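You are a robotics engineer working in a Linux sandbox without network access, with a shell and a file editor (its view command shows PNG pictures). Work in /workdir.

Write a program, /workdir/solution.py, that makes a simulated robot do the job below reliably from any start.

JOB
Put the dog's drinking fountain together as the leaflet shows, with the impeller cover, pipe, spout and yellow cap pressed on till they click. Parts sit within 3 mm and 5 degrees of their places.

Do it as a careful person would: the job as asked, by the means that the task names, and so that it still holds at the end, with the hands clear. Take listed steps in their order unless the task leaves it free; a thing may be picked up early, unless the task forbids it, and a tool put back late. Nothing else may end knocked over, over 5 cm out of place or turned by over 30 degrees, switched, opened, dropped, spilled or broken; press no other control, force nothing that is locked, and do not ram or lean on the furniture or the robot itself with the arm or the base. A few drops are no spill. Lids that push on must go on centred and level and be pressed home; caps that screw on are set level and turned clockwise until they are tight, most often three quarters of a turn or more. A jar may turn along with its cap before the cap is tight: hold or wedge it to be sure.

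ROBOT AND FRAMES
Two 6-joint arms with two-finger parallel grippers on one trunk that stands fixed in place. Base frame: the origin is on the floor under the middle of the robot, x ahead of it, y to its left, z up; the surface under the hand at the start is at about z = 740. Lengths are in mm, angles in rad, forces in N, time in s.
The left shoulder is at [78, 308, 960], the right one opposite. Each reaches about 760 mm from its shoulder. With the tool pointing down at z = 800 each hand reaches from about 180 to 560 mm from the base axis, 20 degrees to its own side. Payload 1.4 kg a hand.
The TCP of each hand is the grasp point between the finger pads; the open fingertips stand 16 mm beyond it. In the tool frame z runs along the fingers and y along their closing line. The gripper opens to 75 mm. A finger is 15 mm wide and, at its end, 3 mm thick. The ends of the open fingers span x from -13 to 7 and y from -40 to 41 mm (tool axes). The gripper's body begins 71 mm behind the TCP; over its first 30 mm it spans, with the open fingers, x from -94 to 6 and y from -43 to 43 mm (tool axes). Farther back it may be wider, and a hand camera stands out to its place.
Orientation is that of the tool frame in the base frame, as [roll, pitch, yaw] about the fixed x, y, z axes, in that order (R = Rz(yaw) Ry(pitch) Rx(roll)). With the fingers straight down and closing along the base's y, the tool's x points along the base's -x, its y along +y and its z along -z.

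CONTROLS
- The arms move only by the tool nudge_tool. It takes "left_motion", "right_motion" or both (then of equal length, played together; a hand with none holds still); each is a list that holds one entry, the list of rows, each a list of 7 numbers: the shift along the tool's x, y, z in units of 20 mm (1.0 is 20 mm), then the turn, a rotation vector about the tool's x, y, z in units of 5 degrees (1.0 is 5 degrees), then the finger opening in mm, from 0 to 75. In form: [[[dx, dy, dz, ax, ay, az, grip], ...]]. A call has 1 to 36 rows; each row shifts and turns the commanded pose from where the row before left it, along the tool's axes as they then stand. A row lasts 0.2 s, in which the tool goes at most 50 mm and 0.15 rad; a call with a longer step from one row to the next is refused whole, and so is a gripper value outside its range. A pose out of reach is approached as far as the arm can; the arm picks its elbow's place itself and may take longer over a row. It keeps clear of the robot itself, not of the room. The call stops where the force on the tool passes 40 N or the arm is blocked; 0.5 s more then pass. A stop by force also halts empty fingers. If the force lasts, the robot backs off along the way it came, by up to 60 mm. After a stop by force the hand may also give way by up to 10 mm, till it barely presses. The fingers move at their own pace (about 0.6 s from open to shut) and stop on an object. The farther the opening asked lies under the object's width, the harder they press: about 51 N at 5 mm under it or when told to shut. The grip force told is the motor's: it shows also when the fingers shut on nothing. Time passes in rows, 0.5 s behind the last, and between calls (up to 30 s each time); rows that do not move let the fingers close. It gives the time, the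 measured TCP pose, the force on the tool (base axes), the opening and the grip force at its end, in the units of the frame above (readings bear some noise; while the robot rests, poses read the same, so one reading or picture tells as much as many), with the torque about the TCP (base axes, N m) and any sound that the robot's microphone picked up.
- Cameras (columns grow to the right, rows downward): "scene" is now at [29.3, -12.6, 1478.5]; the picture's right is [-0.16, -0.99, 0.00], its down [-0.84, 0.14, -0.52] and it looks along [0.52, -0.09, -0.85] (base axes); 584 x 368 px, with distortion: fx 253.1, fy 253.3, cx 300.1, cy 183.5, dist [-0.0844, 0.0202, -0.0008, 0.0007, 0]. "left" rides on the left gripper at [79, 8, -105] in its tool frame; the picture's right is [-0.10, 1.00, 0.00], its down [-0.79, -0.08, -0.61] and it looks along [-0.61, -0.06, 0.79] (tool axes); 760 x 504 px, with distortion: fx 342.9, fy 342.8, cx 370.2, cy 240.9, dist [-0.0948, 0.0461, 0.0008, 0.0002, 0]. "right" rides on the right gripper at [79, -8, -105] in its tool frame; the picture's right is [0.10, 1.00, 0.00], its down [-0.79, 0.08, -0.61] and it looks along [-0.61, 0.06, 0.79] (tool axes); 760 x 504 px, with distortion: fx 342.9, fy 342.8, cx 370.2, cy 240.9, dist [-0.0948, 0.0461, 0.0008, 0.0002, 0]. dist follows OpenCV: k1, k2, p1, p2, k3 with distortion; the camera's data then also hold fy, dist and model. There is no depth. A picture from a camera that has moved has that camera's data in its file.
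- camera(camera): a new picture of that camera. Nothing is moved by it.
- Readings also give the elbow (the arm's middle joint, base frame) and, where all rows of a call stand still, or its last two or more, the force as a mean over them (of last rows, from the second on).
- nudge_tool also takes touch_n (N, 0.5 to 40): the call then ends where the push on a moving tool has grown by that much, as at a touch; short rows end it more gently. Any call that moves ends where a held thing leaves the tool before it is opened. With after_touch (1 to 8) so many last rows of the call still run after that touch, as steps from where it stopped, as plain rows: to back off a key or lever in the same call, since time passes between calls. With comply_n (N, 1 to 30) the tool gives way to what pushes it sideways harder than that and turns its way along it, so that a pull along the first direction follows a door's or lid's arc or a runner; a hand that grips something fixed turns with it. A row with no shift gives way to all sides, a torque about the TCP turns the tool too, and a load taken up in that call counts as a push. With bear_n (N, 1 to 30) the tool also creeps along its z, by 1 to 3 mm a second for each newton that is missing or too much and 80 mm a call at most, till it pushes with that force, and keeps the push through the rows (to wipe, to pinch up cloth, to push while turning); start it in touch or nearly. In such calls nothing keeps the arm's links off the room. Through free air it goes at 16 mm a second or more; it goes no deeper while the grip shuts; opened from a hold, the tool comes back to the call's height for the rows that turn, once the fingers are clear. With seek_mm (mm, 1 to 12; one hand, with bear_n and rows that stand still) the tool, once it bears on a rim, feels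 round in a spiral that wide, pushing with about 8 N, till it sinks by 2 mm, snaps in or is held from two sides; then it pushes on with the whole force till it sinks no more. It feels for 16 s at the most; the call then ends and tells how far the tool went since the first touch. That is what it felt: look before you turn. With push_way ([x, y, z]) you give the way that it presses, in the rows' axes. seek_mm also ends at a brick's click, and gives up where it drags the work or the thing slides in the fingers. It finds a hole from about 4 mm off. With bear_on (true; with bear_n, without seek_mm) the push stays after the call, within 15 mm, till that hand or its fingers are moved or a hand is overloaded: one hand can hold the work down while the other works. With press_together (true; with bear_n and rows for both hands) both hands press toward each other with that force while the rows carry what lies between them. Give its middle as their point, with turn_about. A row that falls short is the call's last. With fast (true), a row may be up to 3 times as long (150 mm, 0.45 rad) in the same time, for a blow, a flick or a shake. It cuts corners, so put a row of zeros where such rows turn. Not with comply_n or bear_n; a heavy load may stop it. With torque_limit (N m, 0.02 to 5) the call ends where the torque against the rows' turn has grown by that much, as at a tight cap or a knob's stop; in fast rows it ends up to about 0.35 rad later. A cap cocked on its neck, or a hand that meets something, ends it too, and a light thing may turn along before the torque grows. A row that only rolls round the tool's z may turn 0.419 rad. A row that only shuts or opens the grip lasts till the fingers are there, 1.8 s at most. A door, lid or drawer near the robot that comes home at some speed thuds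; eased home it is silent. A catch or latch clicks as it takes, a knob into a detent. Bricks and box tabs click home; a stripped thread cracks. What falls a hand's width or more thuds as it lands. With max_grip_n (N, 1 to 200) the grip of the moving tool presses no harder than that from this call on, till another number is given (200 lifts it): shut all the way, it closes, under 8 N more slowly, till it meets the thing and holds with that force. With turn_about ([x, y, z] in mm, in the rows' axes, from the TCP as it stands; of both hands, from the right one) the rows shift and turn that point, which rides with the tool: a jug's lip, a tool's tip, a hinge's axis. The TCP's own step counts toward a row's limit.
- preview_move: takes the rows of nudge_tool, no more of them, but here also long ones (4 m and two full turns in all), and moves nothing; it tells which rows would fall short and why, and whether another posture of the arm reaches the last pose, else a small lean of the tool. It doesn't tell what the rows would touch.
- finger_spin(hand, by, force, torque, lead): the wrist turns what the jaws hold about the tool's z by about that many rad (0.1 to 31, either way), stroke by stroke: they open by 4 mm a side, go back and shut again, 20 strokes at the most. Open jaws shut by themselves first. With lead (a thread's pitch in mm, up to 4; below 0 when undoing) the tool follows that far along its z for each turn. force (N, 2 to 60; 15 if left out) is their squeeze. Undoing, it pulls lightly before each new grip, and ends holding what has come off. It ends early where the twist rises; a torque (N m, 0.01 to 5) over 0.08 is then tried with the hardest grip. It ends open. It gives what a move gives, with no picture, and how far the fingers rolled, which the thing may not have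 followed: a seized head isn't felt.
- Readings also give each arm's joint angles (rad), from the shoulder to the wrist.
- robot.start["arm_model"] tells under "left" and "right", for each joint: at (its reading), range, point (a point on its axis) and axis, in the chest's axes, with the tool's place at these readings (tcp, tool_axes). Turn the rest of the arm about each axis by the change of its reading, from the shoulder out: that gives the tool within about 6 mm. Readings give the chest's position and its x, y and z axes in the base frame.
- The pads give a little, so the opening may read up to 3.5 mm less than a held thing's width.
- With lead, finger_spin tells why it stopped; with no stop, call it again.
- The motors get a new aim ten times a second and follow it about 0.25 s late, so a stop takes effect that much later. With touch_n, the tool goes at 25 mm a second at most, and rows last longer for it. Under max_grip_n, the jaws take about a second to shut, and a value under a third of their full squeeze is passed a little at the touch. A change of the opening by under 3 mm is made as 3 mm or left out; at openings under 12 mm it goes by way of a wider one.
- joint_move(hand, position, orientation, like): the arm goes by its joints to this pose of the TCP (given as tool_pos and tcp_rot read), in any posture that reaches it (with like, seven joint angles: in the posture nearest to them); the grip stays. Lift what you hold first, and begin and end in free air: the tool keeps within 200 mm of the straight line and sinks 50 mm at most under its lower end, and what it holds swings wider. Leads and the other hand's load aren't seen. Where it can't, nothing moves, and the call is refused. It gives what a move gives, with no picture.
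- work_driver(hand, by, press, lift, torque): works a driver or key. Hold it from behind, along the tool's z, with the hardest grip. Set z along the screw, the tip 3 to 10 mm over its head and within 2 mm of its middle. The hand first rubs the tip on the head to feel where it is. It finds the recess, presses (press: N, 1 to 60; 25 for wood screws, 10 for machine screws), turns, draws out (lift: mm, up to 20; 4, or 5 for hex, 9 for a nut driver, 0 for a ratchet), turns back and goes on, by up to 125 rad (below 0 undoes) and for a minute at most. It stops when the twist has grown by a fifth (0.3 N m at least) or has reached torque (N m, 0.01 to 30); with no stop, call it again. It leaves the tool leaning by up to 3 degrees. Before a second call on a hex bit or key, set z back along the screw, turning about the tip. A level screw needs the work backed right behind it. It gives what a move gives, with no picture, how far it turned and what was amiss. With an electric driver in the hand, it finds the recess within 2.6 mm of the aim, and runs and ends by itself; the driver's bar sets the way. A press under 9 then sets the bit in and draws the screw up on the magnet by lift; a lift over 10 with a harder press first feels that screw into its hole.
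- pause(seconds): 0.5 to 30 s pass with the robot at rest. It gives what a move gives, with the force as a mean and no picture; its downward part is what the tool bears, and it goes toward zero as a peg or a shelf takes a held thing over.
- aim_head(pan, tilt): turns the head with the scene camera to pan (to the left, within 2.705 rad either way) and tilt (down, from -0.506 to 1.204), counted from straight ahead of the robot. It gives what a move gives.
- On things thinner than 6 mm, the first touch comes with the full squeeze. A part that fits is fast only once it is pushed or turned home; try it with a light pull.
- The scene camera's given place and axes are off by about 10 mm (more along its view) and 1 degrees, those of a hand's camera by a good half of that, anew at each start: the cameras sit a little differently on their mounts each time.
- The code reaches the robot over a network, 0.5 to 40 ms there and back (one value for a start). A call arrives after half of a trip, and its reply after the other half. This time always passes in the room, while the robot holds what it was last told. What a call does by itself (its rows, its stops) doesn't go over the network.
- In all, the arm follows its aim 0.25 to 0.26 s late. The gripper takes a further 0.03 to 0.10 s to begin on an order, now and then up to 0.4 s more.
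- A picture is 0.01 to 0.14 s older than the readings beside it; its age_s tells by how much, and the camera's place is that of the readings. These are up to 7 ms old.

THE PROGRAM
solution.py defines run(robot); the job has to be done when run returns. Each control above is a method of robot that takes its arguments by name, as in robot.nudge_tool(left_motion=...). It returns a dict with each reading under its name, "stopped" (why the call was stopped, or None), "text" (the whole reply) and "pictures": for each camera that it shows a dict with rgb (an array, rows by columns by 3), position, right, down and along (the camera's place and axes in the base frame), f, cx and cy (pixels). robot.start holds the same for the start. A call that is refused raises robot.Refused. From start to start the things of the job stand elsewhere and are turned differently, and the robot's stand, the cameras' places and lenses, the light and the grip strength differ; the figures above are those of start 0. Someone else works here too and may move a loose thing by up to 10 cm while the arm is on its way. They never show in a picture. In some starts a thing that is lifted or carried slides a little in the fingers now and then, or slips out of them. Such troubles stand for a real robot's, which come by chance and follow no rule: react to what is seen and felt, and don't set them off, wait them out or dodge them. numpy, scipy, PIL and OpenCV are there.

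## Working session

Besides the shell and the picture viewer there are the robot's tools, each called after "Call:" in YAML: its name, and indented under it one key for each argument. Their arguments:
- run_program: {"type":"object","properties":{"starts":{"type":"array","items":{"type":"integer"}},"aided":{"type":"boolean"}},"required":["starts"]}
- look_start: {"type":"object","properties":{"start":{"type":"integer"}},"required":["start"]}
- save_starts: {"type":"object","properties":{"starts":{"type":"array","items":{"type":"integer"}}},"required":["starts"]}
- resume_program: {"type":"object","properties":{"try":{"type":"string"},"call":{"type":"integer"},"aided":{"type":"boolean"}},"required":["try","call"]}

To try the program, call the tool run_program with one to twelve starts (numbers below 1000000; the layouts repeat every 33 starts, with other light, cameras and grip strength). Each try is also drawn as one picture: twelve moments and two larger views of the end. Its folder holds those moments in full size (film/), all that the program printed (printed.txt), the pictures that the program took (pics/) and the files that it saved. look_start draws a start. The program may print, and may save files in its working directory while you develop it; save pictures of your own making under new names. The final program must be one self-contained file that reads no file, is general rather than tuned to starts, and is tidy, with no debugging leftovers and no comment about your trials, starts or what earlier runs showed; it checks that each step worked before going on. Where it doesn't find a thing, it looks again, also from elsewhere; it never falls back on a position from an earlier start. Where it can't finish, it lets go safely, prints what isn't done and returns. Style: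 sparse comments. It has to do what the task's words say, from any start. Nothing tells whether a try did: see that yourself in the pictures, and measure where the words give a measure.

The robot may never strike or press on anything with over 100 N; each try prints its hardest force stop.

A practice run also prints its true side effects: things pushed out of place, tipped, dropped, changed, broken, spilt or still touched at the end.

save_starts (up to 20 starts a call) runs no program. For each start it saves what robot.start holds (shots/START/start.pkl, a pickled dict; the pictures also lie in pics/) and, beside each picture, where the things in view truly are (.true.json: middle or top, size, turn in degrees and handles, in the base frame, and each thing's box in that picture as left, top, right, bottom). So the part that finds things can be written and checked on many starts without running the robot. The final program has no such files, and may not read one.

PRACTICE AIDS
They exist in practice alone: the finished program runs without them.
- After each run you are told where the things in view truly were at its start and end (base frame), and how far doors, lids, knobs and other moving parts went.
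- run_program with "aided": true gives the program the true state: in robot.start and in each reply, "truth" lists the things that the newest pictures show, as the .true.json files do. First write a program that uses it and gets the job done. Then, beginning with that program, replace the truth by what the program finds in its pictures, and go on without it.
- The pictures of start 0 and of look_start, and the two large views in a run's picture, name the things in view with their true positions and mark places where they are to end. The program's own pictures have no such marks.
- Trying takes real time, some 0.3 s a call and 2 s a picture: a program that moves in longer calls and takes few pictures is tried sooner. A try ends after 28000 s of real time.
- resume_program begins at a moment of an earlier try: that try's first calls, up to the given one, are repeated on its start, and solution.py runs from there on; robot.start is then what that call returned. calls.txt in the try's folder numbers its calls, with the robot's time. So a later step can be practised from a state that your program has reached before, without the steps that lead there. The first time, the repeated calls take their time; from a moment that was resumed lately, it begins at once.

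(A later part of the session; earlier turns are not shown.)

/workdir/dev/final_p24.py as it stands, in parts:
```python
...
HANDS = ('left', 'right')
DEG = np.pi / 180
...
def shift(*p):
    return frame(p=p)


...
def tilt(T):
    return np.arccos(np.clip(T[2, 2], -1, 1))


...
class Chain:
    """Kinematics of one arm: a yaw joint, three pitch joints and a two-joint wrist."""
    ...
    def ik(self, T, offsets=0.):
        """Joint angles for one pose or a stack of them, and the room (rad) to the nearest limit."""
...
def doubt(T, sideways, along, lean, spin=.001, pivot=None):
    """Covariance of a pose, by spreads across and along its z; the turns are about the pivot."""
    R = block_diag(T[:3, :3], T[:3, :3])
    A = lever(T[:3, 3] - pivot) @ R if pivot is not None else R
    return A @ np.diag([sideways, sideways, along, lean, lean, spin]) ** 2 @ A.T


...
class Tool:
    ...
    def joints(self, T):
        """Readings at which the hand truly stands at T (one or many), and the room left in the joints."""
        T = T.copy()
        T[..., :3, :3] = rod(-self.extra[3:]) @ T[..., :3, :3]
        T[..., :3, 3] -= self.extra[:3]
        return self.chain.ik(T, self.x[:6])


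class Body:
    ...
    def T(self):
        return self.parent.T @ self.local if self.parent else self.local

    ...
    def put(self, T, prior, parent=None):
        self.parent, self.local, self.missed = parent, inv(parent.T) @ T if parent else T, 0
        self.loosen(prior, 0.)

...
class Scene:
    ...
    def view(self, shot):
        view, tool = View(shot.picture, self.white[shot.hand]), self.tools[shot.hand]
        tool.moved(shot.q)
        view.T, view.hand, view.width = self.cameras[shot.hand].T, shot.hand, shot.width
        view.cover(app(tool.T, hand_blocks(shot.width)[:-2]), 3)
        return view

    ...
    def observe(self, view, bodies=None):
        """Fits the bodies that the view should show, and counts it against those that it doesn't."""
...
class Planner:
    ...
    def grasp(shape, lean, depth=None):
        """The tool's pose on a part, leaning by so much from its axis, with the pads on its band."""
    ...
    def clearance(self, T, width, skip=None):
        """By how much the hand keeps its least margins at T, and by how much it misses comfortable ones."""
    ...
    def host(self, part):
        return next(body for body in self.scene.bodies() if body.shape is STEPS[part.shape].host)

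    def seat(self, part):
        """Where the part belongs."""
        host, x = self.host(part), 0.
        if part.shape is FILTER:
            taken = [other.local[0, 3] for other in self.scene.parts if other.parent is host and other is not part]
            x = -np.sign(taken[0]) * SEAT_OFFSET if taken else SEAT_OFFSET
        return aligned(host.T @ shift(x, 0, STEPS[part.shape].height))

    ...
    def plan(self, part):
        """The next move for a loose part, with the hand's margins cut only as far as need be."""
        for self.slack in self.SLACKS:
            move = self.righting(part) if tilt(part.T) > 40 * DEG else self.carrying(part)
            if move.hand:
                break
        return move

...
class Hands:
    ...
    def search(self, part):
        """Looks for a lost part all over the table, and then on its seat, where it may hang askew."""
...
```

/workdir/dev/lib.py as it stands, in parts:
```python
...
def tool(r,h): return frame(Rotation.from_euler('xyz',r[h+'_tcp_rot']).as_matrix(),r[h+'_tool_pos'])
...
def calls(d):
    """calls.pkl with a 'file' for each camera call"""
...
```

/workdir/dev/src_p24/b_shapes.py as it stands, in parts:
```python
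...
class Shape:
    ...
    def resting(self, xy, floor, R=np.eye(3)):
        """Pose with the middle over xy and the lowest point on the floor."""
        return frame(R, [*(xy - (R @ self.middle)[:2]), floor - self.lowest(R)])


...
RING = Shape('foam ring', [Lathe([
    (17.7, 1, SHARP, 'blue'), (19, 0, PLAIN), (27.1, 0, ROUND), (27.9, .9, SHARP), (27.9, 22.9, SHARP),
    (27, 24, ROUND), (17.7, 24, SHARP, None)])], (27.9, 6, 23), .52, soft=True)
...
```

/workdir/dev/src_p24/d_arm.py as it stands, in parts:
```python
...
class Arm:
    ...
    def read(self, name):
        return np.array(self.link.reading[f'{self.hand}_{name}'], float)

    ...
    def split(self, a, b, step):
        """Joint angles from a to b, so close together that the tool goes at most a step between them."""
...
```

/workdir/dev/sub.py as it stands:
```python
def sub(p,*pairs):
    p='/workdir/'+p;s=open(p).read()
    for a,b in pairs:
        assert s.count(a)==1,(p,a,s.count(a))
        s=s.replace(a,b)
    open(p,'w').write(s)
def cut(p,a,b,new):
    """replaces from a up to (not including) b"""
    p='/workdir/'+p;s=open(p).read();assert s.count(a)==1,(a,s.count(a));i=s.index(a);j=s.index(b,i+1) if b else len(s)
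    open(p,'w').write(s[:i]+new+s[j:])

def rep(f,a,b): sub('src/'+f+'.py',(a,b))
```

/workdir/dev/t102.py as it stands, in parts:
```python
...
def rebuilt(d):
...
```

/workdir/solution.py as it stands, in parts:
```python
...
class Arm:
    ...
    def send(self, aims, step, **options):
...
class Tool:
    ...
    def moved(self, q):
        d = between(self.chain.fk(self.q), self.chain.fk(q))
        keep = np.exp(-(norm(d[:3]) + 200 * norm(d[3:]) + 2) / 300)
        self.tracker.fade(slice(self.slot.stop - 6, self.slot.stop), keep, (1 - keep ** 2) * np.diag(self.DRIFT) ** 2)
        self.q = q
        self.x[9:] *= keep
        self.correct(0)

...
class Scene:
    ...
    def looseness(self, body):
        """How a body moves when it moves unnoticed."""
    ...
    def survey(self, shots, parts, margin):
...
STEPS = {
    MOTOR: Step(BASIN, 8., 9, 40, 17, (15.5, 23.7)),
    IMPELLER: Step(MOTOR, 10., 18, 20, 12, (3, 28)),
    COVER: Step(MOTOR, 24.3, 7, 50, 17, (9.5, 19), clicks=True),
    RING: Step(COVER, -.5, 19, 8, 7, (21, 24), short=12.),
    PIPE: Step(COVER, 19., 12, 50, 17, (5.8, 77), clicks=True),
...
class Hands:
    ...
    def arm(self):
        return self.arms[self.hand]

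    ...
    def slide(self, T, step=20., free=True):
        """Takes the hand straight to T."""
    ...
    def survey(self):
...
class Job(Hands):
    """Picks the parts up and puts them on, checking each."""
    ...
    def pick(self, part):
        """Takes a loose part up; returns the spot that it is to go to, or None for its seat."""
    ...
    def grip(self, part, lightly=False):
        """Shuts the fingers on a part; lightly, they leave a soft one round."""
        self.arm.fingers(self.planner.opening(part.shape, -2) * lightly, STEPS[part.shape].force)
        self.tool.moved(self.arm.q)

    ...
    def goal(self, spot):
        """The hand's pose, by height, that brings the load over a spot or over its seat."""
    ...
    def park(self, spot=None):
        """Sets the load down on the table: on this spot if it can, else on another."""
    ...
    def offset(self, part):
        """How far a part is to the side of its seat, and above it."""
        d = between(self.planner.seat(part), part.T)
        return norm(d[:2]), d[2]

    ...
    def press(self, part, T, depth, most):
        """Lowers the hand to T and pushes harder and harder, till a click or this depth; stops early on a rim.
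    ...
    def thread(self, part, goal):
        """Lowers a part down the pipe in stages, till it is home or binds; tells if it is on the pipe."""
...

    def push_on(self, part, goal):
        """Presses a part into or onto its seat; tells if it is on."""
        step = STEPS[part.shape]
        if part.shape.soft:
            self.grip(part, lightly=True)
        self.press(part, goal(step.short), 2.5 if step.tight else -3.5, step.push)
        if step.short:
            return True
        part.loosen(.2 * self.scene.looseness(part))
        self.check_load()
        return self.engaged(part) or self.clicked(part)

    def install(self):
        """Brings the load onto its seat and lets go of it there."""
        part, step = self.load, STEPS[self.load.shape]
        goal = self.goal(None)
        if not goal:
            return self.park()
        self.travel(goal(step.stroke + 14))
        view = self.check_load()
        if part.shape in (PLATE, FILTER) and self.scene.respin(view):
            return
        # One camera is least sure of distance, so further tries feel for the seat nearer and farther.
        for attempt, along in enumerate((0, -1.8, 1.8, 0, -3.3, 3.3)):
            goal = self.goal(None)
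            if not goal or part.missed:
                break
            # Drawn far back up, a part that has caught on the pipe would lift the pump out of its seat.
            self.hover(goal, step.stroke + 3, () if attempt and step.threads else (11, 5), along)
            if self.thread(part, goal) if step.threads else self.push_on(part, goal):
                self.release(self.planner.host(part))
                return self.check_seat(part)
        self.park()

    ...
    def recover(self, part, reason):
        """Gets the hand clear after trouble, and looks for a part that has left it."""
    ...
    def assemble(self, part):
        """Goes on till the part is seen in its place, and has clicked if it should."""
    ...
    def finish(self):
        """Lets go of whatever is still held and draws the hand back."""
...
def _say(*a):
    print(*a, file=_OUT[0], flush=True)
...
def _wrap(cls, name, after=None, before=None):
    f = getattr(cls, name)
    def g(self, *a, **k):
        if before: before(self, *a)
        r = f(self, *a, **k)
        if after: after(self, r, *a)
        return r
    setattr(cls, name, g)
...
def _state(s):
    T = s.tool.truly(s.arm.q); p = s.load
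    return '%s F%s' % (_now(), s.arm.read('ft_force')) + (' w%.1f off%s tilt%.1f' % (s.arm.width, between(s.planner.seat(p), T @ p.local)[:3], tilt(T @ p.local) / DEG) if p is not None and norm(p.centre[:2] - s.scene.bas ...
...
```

```bash
cd /workdir && cat src/d_arm.py && cat > dev/t110.py <<'E'
import glob,re
for d in sorted(glob.glob('runs/04[4-9]_*')+glob.glob('runs/05*')):
    try: L=open(d+'/log.txt').read().split('\n')
    except OSError: continue
    a=[i for i,l in enumerate(L) if l.startswith('== foam')]; b=[i for i,l in enumerate(L) if l.startswith('== pipe')]
    if not a: continue
    S=[re.sub(r'\s+',' ',l).replace('[ ','[').replace(' ]',']') for l in L[a[0]:b[0] if b else None]]
    for i,l in enumerate(S):
        if l.startswith(' release') and 'off[' in S[i-1]:
            looks=[x for x in S[:i] if 'look' in x and 'seat[' in x]
            sl=[x for x in S[:i] if x.startswith(' slid')][-1]
            nxt=[x for x in S[i:] if x.startswith(' recapture')]
            ok=[x for x in S[i:i+5] if x.startswith(' OK')]
            print(d[5:].replace('_start',' '),re.search(r'seat(\[.*?\])',looks[-1]).group(1),'slid',re.search(r'off(\[.*?\])',sl).group(1),'rel',re.search(r'off(\[.*?\])',S[i-1]).group(1),'' if ok else 'NO '+(nxt[0][16:] if nxt else ''))
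E
python dev/t110.py
```

```text
# ---------------------------------------------------------------- arms

class Trouble(Exception):
    """A step did not work."""


class Arm:
    """Moves one arm through joint angles, leading each joint by the lag it has shown."""
    GIVE = np.array([1., 2., .6, .6, 2., 1.])
    STIFFNESS = np.array([80., 80., 80., 16., 11., 10.]) * 1000

    def __init__(self, link, hand):
        self.link, self.hand = link, hand
        self.chain = Chain(link.robot.start, hand)
        self.aim, self.synced = self.q, False
        self.grip = 75.
        self.sag = np.zeros(6)
        self.friction = np.array([.003, .007, .005, .006, .004, .004])

    def read(self, name):
        return np.array(self.link.reading[f'{self.hand}_{name}'], float)

    @property
    def pose(self):
        return frame(Rotation.from_euler('xyz', self.read('tcp_rot')).as_matrix(), self.read('tool_pos'))

    @property
    def q(self):
        return self.chain.ik(self.pose)[0]

    @property
    def width(self):
        return float(self.read('width'))

    def split(self, a, b, step):
        """Joint angles from a to b, so close together that the tool goes at most a step between them."""
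        n = int(abs(b - a).max() * 200 / step) + 1
        while True:
            aims = np.linspace(a, b, n + 1)
            poses = [self.chain.fk(q) for q in aims]
            d = np.array([between(A, B) for A, B in zip(poses, poses[1:])])
            longest = max(norm(d[:, :3]).max(), norm(d[:, 3:]).max() * 330)
            if longest <= step:
                return list(aims[1:])
            n = int(n * longest / step) + 1

    def send(self, aims, step, **options):
        aims = [q for a, b in zip([self.aim, *aims], aims) for q in self.split(a, b, step)]
        for i in range(0, len(aims), 36):
            poses = [self.chain.fk(q) for q in (self.aim, *aims[i:i + 36])]
            steps = [inv(a) @ b for a, b in zip(poses, poses[1:])]
            rows = [[*map(float, s[:3, 3] / 20), *map(float, rotvec(s[:3, :3]) / (5 * DEG)), self.grip] for s in steps]
            reply = self.link.call('nudge_tool', **{self.hand + '_motion': [rows]}, **options)
            self.aim = aims[i:i + 36][-1]
            if reply['stopped'] or 'out of reach' in reply['text']:
                self.aim, self.synced = self.q + self.sag, False
                raise Trouble(reply['stopped'] or 'it is out of reach')

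    def sync(self):
        """Makes the commanded pose known, which it isn't at first and after a stop."""
        T = self.chain.fk(self.aim)
        with suppress(Trouble):
            self.link.call('joint_move', hand=self.hand, position=T[:3, 3].tolist(),
                           orientation=Rotation.from_matrix(T[:3, :3]).as_euler('xyz').tolist(),
                           like=self.read('joint angles').tolist())
            self.synced = True

    def lag(self, travel):
        return self.sag + np.clip(self.GIVE * travel, -self.friction, self.friction)

    def move(self, path, step=36., free=True):
        aims, travel, swing = [], 0, np.ptp([self.q, *path], axis=0)
        for a, b in zip([self.q, *path], path):
            travel = b - a + np.where(travel * (b - a) > 0, travel, 0)
            aims.append(b + self.lag(travel))
        self.send(aims, step)
        if swing[2] > .4:  # after a wide swing of the elbow the hand takes a moment to settle
            self.link.call('pause', seconds=.5)
        if free:
            self.learn(travel + self.q - path[-1])

    def learn(self, travel):
        """Takes in by how much a move through free air fell short."""
        q = self.q
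        miss = self.aim - q - self.lag(travel)
        self.learn_stops(q, miss)
        if abs(miss).max() > (.08 if self.synced else .15):
            self.aim = q + self.sag
            self.sync()
            raise Trouble('the arm was held up')
        if self.synced:
            sense = np.sign(travel) * (abs(self.GIVE * travel) > self.friction)
            self.friction = np.clip(self.friction + .08 * sense * np.clip(miss, -.01, .01), .001, .025)
            self.sag = np.clip(self.sag + .45 * miss, -.06, .06)
            self.synced = abs(miss).max() < .04
        else:
            self.aim = self.aim - .8 * miss

    def learn_stops(self, q, miss):
        """A joint that stays behind near the end of its range has met its stop there."""
        stuck = (miss[:, None] * [-1, 1] > .045) & (abs(q[:, None] - self.chain.limits) < .2)
        self.chain.limits = np.where(stuck, q[:, None], self.chain.limits)

    def push(self, q, force):
        """Leans the aim so that the tool, held at q, pushes with this force."""
        self.send([q + self.sag + force @ self.chain.jacobian(q)[:3] / self.STIFFNESS], 9)

    def relax(self):
        self.send([self.q + self.sag], 20)

    def fingers(self, width, force=50):
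        self.grip = float(np.clip(width, 0, 75))
        with suppress(Trouble):
            return self.send([self.aim], 1, max_grip_n=force)
        self.send([self.aim], 1, max_grip_n=force)


class Link:
    """The robot and its latest readings."""

    def __init__(self, robot):
        self.robot, self.reading, self.snaps = robot, robot.start, 0

    def call(self, control, **arguments):
        try:
            reply = getattr(self.robot, control)(**arguments)
        except self.robot.Refused as refusal:
            raise Trouble(str(refusal)) from None
        self.snaps += sum(str(reply.get('heard')).count(sound) for sound in ('snap', 'click'))
        if control != 'camera':
            self.reading = reply
        return reply

    def picture(self, hand):
        return self.call('camera', camera=hand)['pictures'][hand]
045 212 [0.2 -0.6 22.3] slid [4.9 2.8 15.1] rel [6.1 2.3 16.] NO [561.7 -74.2 792.6] t31.0 s0.42 true[-0.7 2.2 1.4] t28
045 212 [-0.1 0.5 21.2] slid [4.1 -3. 20.8] rel [-0.8 0.6 5.6] NO [556.4 -76.9 786.4] t0.0 s0.57 true[3.6 -2.1 7.6] t30
045 212 [-0.3 -0.8 21.8] slid [-1.4 0.7 8.8] rel [-1.8 1.4 8.8] NO [556.6 -75.8 786.9] t0.0 s0.46 true[-2.6 -1.2 -2.9] t0
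045 229 [0.3 0.5 23.1] slid [-1.1 -1. 10.7] rel [-1.2 -0.5 11.1] 
045 304 [0.1 0.6 22.] slid [4.3 2.4 15.] rel [4.1 2.7 15.3] NO [441.6 -64.8 794.2] t18.6 s0.67 true[0.4 0.8 -0.2] t18
045 304 [-0. 0.2 20.8] slid [1.8 1.2 16.4] rel [-1.2 0.3 3.4] 
045 311 [0.3 0.2 22.2] slid [4.2 1.5 19.5] rel [-0.1 -0.2 6.2] 
045 312 [0.1 -0.8 21.8] slid [0.3 -0.4 14.5] rel [0.8 -0.1 16.8] NO [504.6 -207. 794.5] t39.1 s0.71 true[-0.6 -0. -0.5] t35
045 312 [0.6 -0.1 20.9] slid [1.2 -1.1 16.8] rel [0.2 -0.5 19.6] 
045 313 [-1.1 -0.2 21.1] slid [-0.1 -0.5 10.4] rel [0.4 0.3 10.7] 
045 314 [0.5 0.4 24.] slid [1.8 1.9 15.3] rel [1.5 2.6 17.4] 
045 315 [-0.7 -1. 20.2] slid [1.9 0.6 15.7] rel [1.3 -0.2 5.7] 
045 316 [-0.7 -0.5 21.3] slid [1.8 0.9 15.3] rel [1.2 0.8 16.2] 
045 317 [-0.2 0.5 23.3] slid [0.8 0.9 16.3] rel [0.5 -0.1 8.1] 
045 318 [0.2 0.3 21.9] slid [0.2 -0.1 10.] rel [1.6 0.4 13.1] 
045 319 [-0.3 0.1 21.4] slid [-0.3 0.8 10.7] rel [-0.7 -0.3 11.] 
048 320 [0.1 -0.5 22.] slid [-2.4 0.4 11.] rel [-2.2 -0.2 11.3] 
048 321 [0.2 -0.1 21.2] slid [1. -0.1 10.] rel [1.3 -0.8 8.9] 
048 322 [0.1 0.1 22.2] slid [-1.7 -0.7 8.6] rel [-1.4 -1. 8.6] 
048 323 [0.4 -0.5 23.1] slid [1.3 1.9 14.2] rel [2.5 1.7 16.2] 
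048 324 [0.8 -0.1 22.7] slid [1.6 1.7 16.4] rel [-0.4 1.6 19.3] 
048 325 [-0. -0.6 23.3] slid [0.4 -2.3 12.9] rel [1.4 -3.8 13.4] 
048 326 [0.3 0. 22.] slid [0.4 -1.3 10.8] rel [0.8 -1.4 11.4] 
048 327 [-0.2 -0.6 21.3] slid [1.5 1.1 15.6] rel [1.6 0.2 15.9] 
048 328 [0. 0.6 22.8] slid [0. 0. 12.8] rel [0.1 0.4 14.1] 
048 329 [0. -0.3 22.2] slid [-0. -1.1 11.7] rel [-0.3 -1. 12.2] 
048 330 [-0.7 -0.3 21.8] slid [-0.1 -0.1 11.5] rel [-0.6 0.1 13.2] 
048 331 [-0.6 0.1 22.2] slid [1.1 0.8 15.7] rel [-4.9 5.8 14.9] 
051 332 [0.5 -0.3 22.4] slid [-1. -0.2 12.6] rel [-0.6 -0.9 13.7] 
051 333 [-0.2 -0.3 21.] slid [2. 1.3 15.1] rel [2. 0.7 13.8] 
051 334 [-0.3 -0.1 21.3] slid [0.8 0. 10.2] rel [0.5 0.5 9.9] 
051 335 [-0.2 -0.1 21.] slid [2.2 1. 15.8] rel [2.9 0.7 14.6] 
051 336 [0.8 0.1 22.6] slid [2.3 0.5 15.4] rel [1.8 1. 16.1] 
051 337 [-0.2 -0.4 21.9] slid [1.4 1.8 13.3] rel [1.1 2.2 14.] 
051 338 [0.4 -0.2 22.6] slid [-0. 0.6 12.2] rel [0.3 1.5 12.9] 
051 339 [0.2 0.5 21.3] slid [0.6 0. 14.1] rel [1.3 0. 14.8] NO [401.3 -131.1 791.7] t19.3 s0.86
051 339 [-0.8 -0.3 20.6] slid [2.9 0.6 13.6] rel [3.1 0.6 14.2] NO [406. -127.7 797.2] t0.8 s0.80
051 340 [0.6 0.4 20.4] slid [0.2 -1.5 11.5] rel [0.5 0.2 12.2] 
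051 341 [0.4 -0.7 21.] slid [-1.4 -1.3 11.1] rel [-3.2 -1.5 8.2] 
051 342 [0.2 -1.2 21.1] slid [0.6 -1. 12.5] rel [0.5 -0.9 12.9] 
051 343 [-0.4 -0.6 22.4] slid [0.8 0.4 17.9] rel [-0.8 1.3 20.3] 
053 1003 [0.6 -0.1 21.2] slid [1.1 0.6 15.5] rel [0.4 1. 18.3] 
054 1013 [0.5 0.4 23.1] slid [0.1 0.6 16.] rel [0.5 0.8 16.7] NO [406.8 -38.9 794.1] t30.9 s0.83
054 1013 [-0.8 0.1 21.5] slid [1.3 0.1 10.9] rel [1.4 -0.3 11.8] 
054 1014 [-0. 1.4 23.2] slid [1.1 0.6 11.2] rel [0.6 0.8 10.7] 
054 1015 [-0. 0.3 23.] slid [-0.6 0.3 9.3] rel [-0.6 -0.7 9.4] 
054 1016 [0.2 -0.2 21.4] slid [2. 1.5 13.5] rel [3.2 1.7 14.2] 
054 1017 [0.5 -0.2 22.1] slid [-1.1 0.4 9.9] rel [0.1 0.6 11.2] 
054 1018 [0.7 -0.2 22.2] slid [-0.2 -0.2 11.5] rel [-0.3 -0.1 11.1] 
054 1019 [-0.7 -0.2 21.9] slid [0.1 0. 9.] rel [0.8 0.5 9.4] 
054 1020 [0.8 -0.1 22.] slid [-0.6 0.5 10.2] rel [-1.1 0.7 9.] 
054 1021 [0.1 0.1 21.4] slid [2.4 0.8 14.6] rel [2.7 1.2 15.8] 
054 1022 [-0.2 -0.2 21.8] slid [1.5 0.6 14.2] rel [1. 0.4 13.8] 
054 1023 [1. -0.9 23.4] slid [1. -0.7 15.2] rel [1.3 -1.8 16.3] 
054 1024 [1.2 1.2 23.1] slid [3.8 2.3 16.7] rel [-0.4 0.3 5.3] NO [520.9 -83.7 793.4] t29.0 s0.80
054 1024 [0.2 -0.6 20.8] slid [2. 0.2 16.1] rel [-3. -0.2 3.1] 
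055 1025 [-0.3 -0.7 21.4] slid [1. -0.9 13.5] rel [1.5 -1.5 12.4] 
055 1026 [0.3 -0.7 21.9] slid [-0. 0.9 8.6] rel [-0.4 1.6 8.3] 
055 1027 [-0.2 -0. 22.] slid [1. 0.3 12.1] rel [0.4 0.8 10.4] 
055 1028 [-0.4 0.5 22.] slid [1.1 -0.8 9.7] rel [0.7 -0.3 9.8] 
055 1029 [0. 0.2 21.4] slid [2.6 2.1 16.3] rel [3.3 3.1 13.4] 
055 1030 [0.1 -0.5 21.7] slid [1.9 -1. 13.2] rel [1.5 -0.4 13.8] 
055 1031 [0.4 0.7 22.9] slid [-0.5 0. 11.3] rel [-1.8 -0.6 10.3] 
055 1032 [-0.3 -0.7 20.9] slid [-0.4 -0.5 10.3] rel [-1. -0.2 10.9] 
055 1033 [-0.6 0.2 20.7] slid [0.9 -0.3 12.8] rel [1.5 -0.6 13.] 
055 1034 [0.1 0.2 23.6] slid [-0.3 0.3 10.7] rel [-0.5 1.4 11.3] 
055 1035 [-0.8 -0.1 20.9] slid [0.4 -0.3 12.6] rel [0.6 -0.2 12.1] 
055 1036 [-0.8 -0.4 21.4] slid [0.9 -0.7 18.3] rel [1. -0.4 18.8] 
057 1044 [-0.4 0.1 21.3] slid [1.9 1.2 14.2] rel [2.6 1.5 16.4] 
```

```bash
cd /workdir && sed -n '/^COVER/,/^PIPE/p' src/b_shapes.py; cat > dev/t111.py <<'E'
from lib import *
np.set_printoptions(precision=1)
L=pickle.load(open(f'runs/{sys.argv[1]}/calls.pkl','rb'));h=sys.argv[2];ch=Chain(L[0][2],h);a,b=int(sys.argv[3]),int(sys.argv[4])
pq=pa=None
for n in range(a,b+1):
    name,kw,r=L[n]
    if name!='nudge_tool':continue
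    q=ch.ik(tool(r,h))[0]
    nxt=L[n+1][2]; aim=nxt['_aim'][h]; sag=r['_sag'][h]
    if pq is not None: print(n,len(kw[h+'_motion'][0]),'daim',1000*(aim-pa)[:4],'dq',1000*(q-pq)[:4],'aim-q',1000*(aim-q)[:4],'sag',1000*sag[:4],np.round(r[h+'_tool_pos'],1))
    pq,pa=q,aim
E
OMP_NUM_THREADS=1 python dev/t111.py 057_start1044 right 176 194; echo; grep -n "slid" runs/055_start1036/log.txt | sed -n 4p | cut -c1-120;  grep -n "== foam\|== pipe" runs/055_start1036/log.txt runs/054_start1024/log.txt runs/054_start1013/log.txt runs/055_start1029/log.txt
```

```text
COVER = Shape('impeller cover', [Lathe([
    (13, 0, SHARP, 'grey'), (16.2, 0, ROUND), (16.9, .5, SHARP), (16.9, 17.4, ROUND), (15.6, 19, SHARP),
    (5.3, 19, SHARP), (5.3, 29.8, ROUND), (4.4, 31, ROUND, None), (3.2, 31, SHARP), (3.2, 17, PLAIN),
    (13, 17, PLAIN)])], (16.9, 5, 17), .4)
RING = Shape('foam ring', [Lathe([
    (17.7, 1, SHARP, 'blue'), (19, 0, PLAIN), (27.1, 0, ROUND), (27.9, .9, SHARP), (27.9, 22.9, SHARP),
    (27, 24, ROUND), (17.7, 24, SHARP, None)])], (27.9, 6, 23), .52, soft=True)
PIPE = Shape('pipe', [Lathe([
180 4 daim [  -3.   -18.8  260.5 -247.9] dq [  -2.    -0.4  224.5 -224.1] aim-q [-0.4 -4.6 17.5 -9.3] sag [ 1.3  4.2 -9.4  5.9] [531.6 -71.2 832.4]
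182 1 daim [ -2.3 -17.2  28.6 -25.7] dq [ -2.3  -8.6  41.6 -31.7] aim-q [ -0.5 -13.3   4.4  -3.3] sag [ 1.  -3.2  1.5  1. ] [530. -73. 826.]
184 1 daim [ -3.2   9.6  10.2 -17.1] dq [ -2.2   3.2  18.6 -24.7] aim-q [-1.5 -6.9 -3.9  4.3] sag [ 0.8 -4.7  1.2  1.4] [530.9 -73.7 819.9]
186 1 daim [  1.  -15.4   2.4   0.4] dq [ -1.4  -6.2 -10.3   7.4] aim-q [  0.9 -16.1   8.8  -2.7] sag [ 0.3 -8.6 -2.6  5. ] [532.9 -73.5 825.7]
188 1 daim [  0.    2.3   8.8 -10.8] dq [ 1.5 -0.8 13.5 -9.5] aim-q [ -0.6 -13.    4.1  -4. ] sag [ 1.1 -8.8  3.8 -0.4] [531.3 -73.2 822.6]
190 1 daim [0. 0. 0. 0.] dq [-0.1 -0.6  2.7 -2.1] aim-q [ -0.5 -12.4   1.5  -1.9] sag [ -0.1 -10.    3.   -0. ] [531.2 -73.3 822.2]
191 3 daim [ -0.8  18.5  28.2 -38.4] dq [ -0.1   2.9  22.6 -37.7] aim-q [-1.1  3.1  7.  -2.6] sag [ -0.1 -10.    3.   -0. ] [533.4 -72.2 815.5]
192 1 daim [  1.  -13.1  -4.    2.6] dq [-0.6 -7.9  6.7 -5.6] aim-q [ 0.5 -2.  -3.6  5.6] sag [ -0.1 -10.    3.   -0. ] [534.  -72.  817.8]
193 1 daim [0. 0. 0. 0.] dq [1.1 0.8 0.9 2.3] aim-q [-0.6 -2.8 -4.5  3.3] sag [ -0.1 -10.    3.   -0. ] [533.  -72.  817.1]
194 3 daim [  0.5 -31.7 -56.9  81.2] dq [ -1.4 -23.  -62.   83. ] aim-q [  1.3 -11.5   0.5   1.5] sag [ -0.1 -10.    3.   -0. ] [532.9 -72.8 843.6]

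80:  slid #136 t164 F[-2.1 -1.9  1.1] miss [ 1.  -0.8  0.5]
runs/055_start1036/log.txt:88:== foam ring #142 t169
runs/055_start1036/log.txt:109:== pipe #170 t194
runs/054_start1024/log.txt:80:== foam ring #129 t163
runs/054_start1024/log.txt:124:== pipe #193 t225
runs/054_start1013/log.txt:81:== foam ring #120 t144
runs/054_start1013/log.txt:120:== pipe #177 t200
runs/055_start1029/log.txt:74:== foam ring #121 t146
runs/055_start1029/log.txt:96:== pipe #152 t178
```

```bash
cd /workdir && cat > dev/t112.py <<'E'
from t102 import *
sc,shots,get=rebuilt('runs/056_start1044')
pl=Planner(sc);motor,imp,cover,ring=sc.parts[:4]
for p in (motor,imp,cover):
    p.put(pl.seat(p),doubt(p.T,.5,.5,.005),pl.host(p));p.home=True
print(sc.basin.T[:3,3]);ring.carried=True
ring.put(RING.resting(np.array([565.,-37]),748),doubt(ring.T,3,2,.04))
for n in ('221_right','224_right','227_right','231_right'):
    v=sc.view(get(n,68));sc.observe(v);print(n,'ring',ring.centre,tilt(ring.T)/DEG,ring.seen,ring.missed,sc.basin.T[:3,3])
m=pl.plan(ring);print(m.hand,m.cost,pl.slack)
for h in HANDS:
  tl=sc.tools[h]
  for lean in pl.LEANS:
    G=pl.SPINS@pl.grasp(RING,lean);P=ring.T@G;q,room=tl.joints(P);room=np.minimum(room,tl.joints(shift(0,0,35)@P)[1]+.02)
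    ok=np.flatnonzero(room>.04)
    if len(ok):print(h,round(lean/DEG),[(int(k),round(pl.clearance(P[k],68)[0],1),round(pl.clearance(P[k],61)[0],1)) for k in ok if pl.clearance(P[k],61)[0]>-9])
pickle.dump(1,open('/tmp/x','wb'))
b=sc.basin.T[:2,3]
for r in (50,54):
  out=[]
  for a in np.arange(12)*30:
    ring.put(RING.resting(b+r*np.array([np.cos(a*DEG),np.sin(a*DEG)]),748),doubt(ring.T,1,1,.01));m=pl.plan(ring);out.append((int(a),m.hand and m.hand[0],pl.slack))
  print(r,out)
E
time OMP_NUM_THREADS=1 python dev/t112.py | sed 's/np.float64//g'; sed -n '/^BASIN/,/^MOTOR/p' src/b_shapes.py; grep -n "def hand_blocks" -A22 src/b_shapes.py
```

```text
[528.79 -79.53 739.99]
221_right ring [565.48 -37.49 756.09] 1.6412723120380535 0.5131827367968239 0 [528.87 -79.56 740.  ]
224_right ring [564.96 -37.49 757.36] 1.9112981347177032 0.5456016357079572 0 [528.97 -79.51 739.99]
227_right ring [564.68 -37.7  757.9 ] 1.457276909019954 0.6015991960627671 0 [528.98 -79.48 739.99]
231_right ring [564.71 -37.73 757.91] 1.4729825993909622 0.5719190274796382 0 [528.99 -79.49 739.99]
None inf 6.0
left 35 [(20, (-9.0), (-8.8)), (21, (-8.9), (-9.0)), (22, (-9.0), (-8.7))]
left 42 [(19, (-9.1), (-8.9)), (20, (-8.8), (-8.8))]
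left 49 [(20, (-8.9), (-8.8)), (21, (-9.0), (-8.9))]
right 21 [(4, (-9.0), (-8.9))]
right 28 [(3, (-8.6), (-8.3)), (4, (-8.8), (-8.8)), (22, (-8.9), (-8.9)), (23, (-9.1), (-9.0))]
right 35 [(22, (-9.0), (-8.7))]
right 42 []
right 49 []
right -10 []
right -20 []
right -30 []
50 [(0, None, 6.0), (30, None, 6.0), (60, None, 6.0), (90, 'r', 1.5), (120, 'r', 1.5), (150, 'r', 1.5), (180, 'r', 1.5), (210, 'r', 1.5), (240, 'r', 1.5), (270, 'r', 1.5), (300, 'r', 1.5), (330, 'r', 6.0)]
54 [(0, None, 6.0), (30, None, 6.0), (60, None, 6.0), (90, 'r', 1.5), (120, 'r', 1.5), (150, 'r', 1.5), (180, 'r', 1.5), (210, 'r', 1.5), (240, 'r', 1.5), (270, 'r', 1.5), (300, 'r', 1.5), (330, 'r', 6.0)]
BASIN = Shape('basin', [Lathe([
    (0, 0, PLAIN), (86, 0, PLAIN), (87.6, 3, ROUND), (90.1, 6, ROUND, 'sky'), (94, 30, ROUND), (95.8, 79, ROUND),
    (95.8, 90, ROUND), (94.5, 92, SHARP), (91.4, 92, SHARP), (89.9, 66, SHARP), (82.9, 66, SHARP), (80, 12, PLAIN),
    (76, 8, PLAIN), (25.5, 8, ROUND), (25.5, 17, SHARP), (23.5, 17, ROUND), (21.7, 14.8, SHARP), (21.7, 8, PLAIN),
    (0, 8, PLAIN)])])
MOTOR = Shape('motor', [Lathe([
244:def hand_blocks(width):
245-    """The fingers, body, wrist and camera as convex blocks of eight corners, in the tool frame."""
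246-    blocks = [[(x, side * (width / 2 + y), z) for z, far, thick in pair for x in (7, far) for y in (0, thick)]
247-              for side in (1, -1) for pair in zip(FINGER, FINGER[1:])]
248-    blocks += [[(x, y, z) for z in (z0, z1) for x in (x0, x1) for y in (-half, half)] for x0, x1, half, z0, z1 in HAND]
249-    return np.array(blocks, float).reshape(-1, 2, 2, 2, 3)
250-
251-
252-@lru_cache(None)
253-def hand_points(width):
254-    points = []
255-    for block in hand_blocks(width):
256-        f = [np.linspace(0, 1, int(norm(np.diff(block, axis=i)).max() / 13) + 2) for i in range(3)]
257-        grid = np.einsum('ai,bj,ck,ijkx->abcx', *(np.c_[1 - t, t] for t in f), block)
258-        grid[1:-1, 1:-1, 1:-1] = np.nan
259-        points.append(grid[~np.isnan(grid[..., 0])])
260-    return np.vstack(points)
261-
262-
263-class Fingers:
264-    """The edges of the open fingers, by which a hand's camera is placed on its mount."""
265-    LINES = [[(7, 2.3, 14), (7, 5.2, 0), (7, 7.6, -13), (7, 12.6, -24.6), (7, 18.6, -40), (7, 23.8, -52)],
266-             [(-2, 0, 14.6), (-15.5, .1, 2.2), (-25.3, .65, -8.6), (-35.1, 1.3, -19), (-45, 1.9, -30)],
real	1m10.050s
user	1m9.075s
sys	0m0.695s
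```

```bash
cd /workdir && grep -n "^FINGER\|^HAND \|^TIP" -A2 src/b_shapes.py src/a_geo.py; cat > dev/t113.py <<'E'
from t102 import *
sc,shots,get=rebuilt('runs/056_start1044')
pl=Planner(sc);motor,imp,cover,ring=sc.parts[:4]
for p in (motor,imp,cover):
    p.put(pl.seat(p),doubt(p.T,.5,.5,.005),pl.host(p));p.home=True
b=sc.basin.T[:2,3]
for a in (0,30,50):
  ring.put(RING.resting(b+54*np.array([np.cos(a*DEG),np.sin(a*DEG)]),748),doubt(ring.T,1,1,.01))
  for up in (0,6,10,13):
   for back in (0,8):
    res=[]
    for h in HANDS:
      tl=sc.tools[h]
      for lean in np.arange(0,50,3.5)*DEG:
        G=pl.SPINS@shift(0,0,up)@pl.grasp(RING,lean)@shift(back,0,0);P=ring.T@G;q,room=tl.joints(P);room=np.minimum(room,tl.joints(shift(0,0,35)@P)[1]+.02)
        res+=[(round(float(pl.clearance(P[k],64)[0]),1),h[0],round(lean/DEG),int(k)) for k in np.flatnonzero(room>.04)]
    print(a,up,back,sorted(res)[::-1][:3])
E
time OMP_NUM_THREADS=1 python dev/t113.py
```

```text
src/b_shapes.py:239:TIP = 16.5
src/b_shapes.py:240:FINGER = [(TIP, -6, 2.5), (0, -23, 5.2), (-13, -38, 7.6), (-37, -62, 17.5), (-50, -88, 23), (-68, -88, 28)]
src/b_shapes.py:241:HAND = [(-94, 8, 46, -65, -101), (-80, -8, 36, -101, -240), (8, 66, 15, -100, -128), (64, 95, 22, -89, -122)]
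src/b_shapes.py-242-
src/b_shapes.py-243-
0 0 0 [(-6.8, 'r', 32, 0), (-7.4, 'r', 28, 0), (-8.6, 'r', 28, 23)]
0 0 8 [(-6.0, 'r', 21, 0), (-6.2, 'r', 24, 0), (-8.1, 'r', 28, 0)]
0 6 0 [(-5.0, 'r', 28, 0), (-5.6, 'r', 24, 0), (-6.4, 'r', 32, 0)]
0 6 8 [(-5.4, 'r', 24, 0), (-5.7, 'r', 21, 0), (-7.1, 'r', 28, 0)]
0 10 0 [(-4.0, 'r', 28, 0), (-5.3, 'r', 24, 0), (-6.2, 'r', 32, 0)]
0 10 8 [(-4.7, 'r', 21, 0), (-5.2, 'r', 24, 0), (-5.7, 'r', 28, 0)]
0 13 0 [(-3.8, 'r', 28, 0), (-5.3, 'r', 24, 0), (-5.7, 'r', 28, 23)]
0 13 8 [(-4.5, 'r', 21, 0), (-4.8, 'r', 28, 0), (-5.0, 'r', 24, 0)]
30 0 0 [(-6.8, 'r', 32, 2), (-7.4, 'r', 28, 2), (-8.5, 'l', 49, 19)]
30 0 8 [(-6.0, 'r', 21, 2), (-6.2, 'r', 24, 2), (-8.1, 'r', 28, 2)]
30 6 0 [(-5.0, 'r', 28, 2), (-5.6, 'r', 24, 2), (-6.4, 'r', 32, 2)]
30 6 8 [(-5.4, 'r', 24, 2), (-5.7, 'r', 21, 2), (-7.1, 'r', 28, 2)]
30 10 0 [(-3.9, 'r', 28, 2), (-5.3, 'r', 24, 2), (-6.2, 'r', 32, 2)]
30 10 8 [(-4.7, 'r', 21, 2), (-5.2, 'r', 24, 2), (-5.7, 'r', 28, 2)]
30 13 0 [(-3.8, 'r', 28, 2), (-5.3, 'r', 24, 2), (-5.7, 'r', 28, 3)]
30 13 8 [(-4.5, 'r', 21, 2), (-4.8, 'r', 28, 2), (-5.0, 'r', 24, 2)]
50 0 0 [(-7.2, 'r', 32, 3), (-7.4, 'r', 32, 4), (-7.8, 'r', 28, 3)]
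50 0 8 [(-7.0, 'r', 24, 3), (-7.1, 'r', 21, 3), (-7.3, 'r', 24, 4)]
50 6 0 [(-6.0, 'r', 28, 3), (-7.1, 'r', 32, 4), (-7.2, 'r', 24, 3)]
50 6 8 [(-5.4, 'r', 24, 3), (-6.7, 'r', 21, 3), (-6.8, 'r', 24, 4)]
50 10 0 [(-5.7, 'r', 28, 3), (-6.6, 'r', 32, 4), (-6.8, 'r', 28, 4)]
50 10 8 [(-4.7, 'r', 24, 3), (-5.2, 'r', 21, 4), (-5.5, 'r', 24, 4)]
50 13 0 [(-4.8, 'r', 28, 4), (-5.5, 'r', 24, 4), (-5.7, 'r', 28, 3)]
50 13 8 [(-4.3, 'r', 24, 3), (-5.1, 'r', 24, 4), (-5.3, 'r', 21, 4)]
real	0m47.279s
user	0m46.300s
sys	0m0.642s
```

```bash
cd /workdir/dev && cat build.sh && cat > p25.py <<'E'
from sub import *
rep('d_arm', '''    def relax(self):
''', '''    def make_up(self, q):
        """Adds to the aim what the joints still lack of q."""
        self.send([self.aim + q - self.q], 9)

    def relax(self):
''')
rep('h_job', '''    def push_on(self, part, goal):
        """Presses a part into or onto its seat; tells if it is on."""
        step = STEPS[part.shape]
        if part.shape.soft:
            self.grip(part, lightly=True)
        self.press(part, goal(step.short), 2.5 if step.tight else -3.5, step.push)
        if step.short:
            return True
        part.loosen''', '''    def ease_on(self, part, goal):
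        """Lowers the ring, lightly held and so round, over the cover's edge; tells if it can be let go there."""
        short = STEPS[part.shape].short
        self.grip(part, lightly=True)
        with suppress(Trouble):
            self.slide(goal(short - 1.5), 6, False)
            for _ in range(2):
                if self.offset(part)[1] > short + 1:
                    self.arm.make_up(self.tool.joints(goal(short - 1.5))[0])
                    self.tool.moved(self.arm.q)
        self.tool.moved(self.arm.q)
        side, gap = self.offset(part)
        return side < (4 if gap < short + 1 else 2.5)

    def push_on(self, part, goal):
        """Presses a part into or onto its seat; tells if it is on."""
        self.press(part, goal(0), 2.5, STEPS[part.shape].push)
        part.loosen''')
rep('h_job', '''            if self.thread(part, goal) if step.threads else self.push_on(part, goal):
''', '''            if (self.thread if step.threads else self.push_on if step.tight else self.ease_on)(part, goal):
''')
E
python p25.py && cat > z_ring.py <<'E'
_wrap(Arm, 'make_up', lambda s, r, q: _say('  makeup', _state(_JOB[0])))
def _ringrun(s):
    s.survey()
    for p in s.scene.parts[:3]: s.assemble(p)
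    ring = s.scene.parts[3]
    for k in range(8):
        try:
            s.assemble(ring)
        except Trouble as t:
            print('ring failed', k, t); break
        if k == 7: break
        _say('== pipe fake')
        ring.home = False; ring.put(ring.T, s.scene.looseness(ring)); ring.tried.clear()
        try:
            s.pick(ring); s.park()
        except Trouble as t:
            with suppress(Trouble): s.recover(ring, str(t))
        ring.tried.clear()
    s.finish()
Job.run = _ringrun
E
cd /workdir && bash dev/build.sh && cat dev/z_ring.py >> solution.py && python -c "import ast;ast.parse(open('solution.py').read())"
```

```text
#!/bin/bash
# build.sh [final]
cd /workdir; cat src/[a-z]_*.py > solution.py; [ "$1" = final ] || cat dev/z_debug.py $EXTRA >> solution.py; python3 -m py_compile solution.py && wc -l solution.py
2148 solution.py
```

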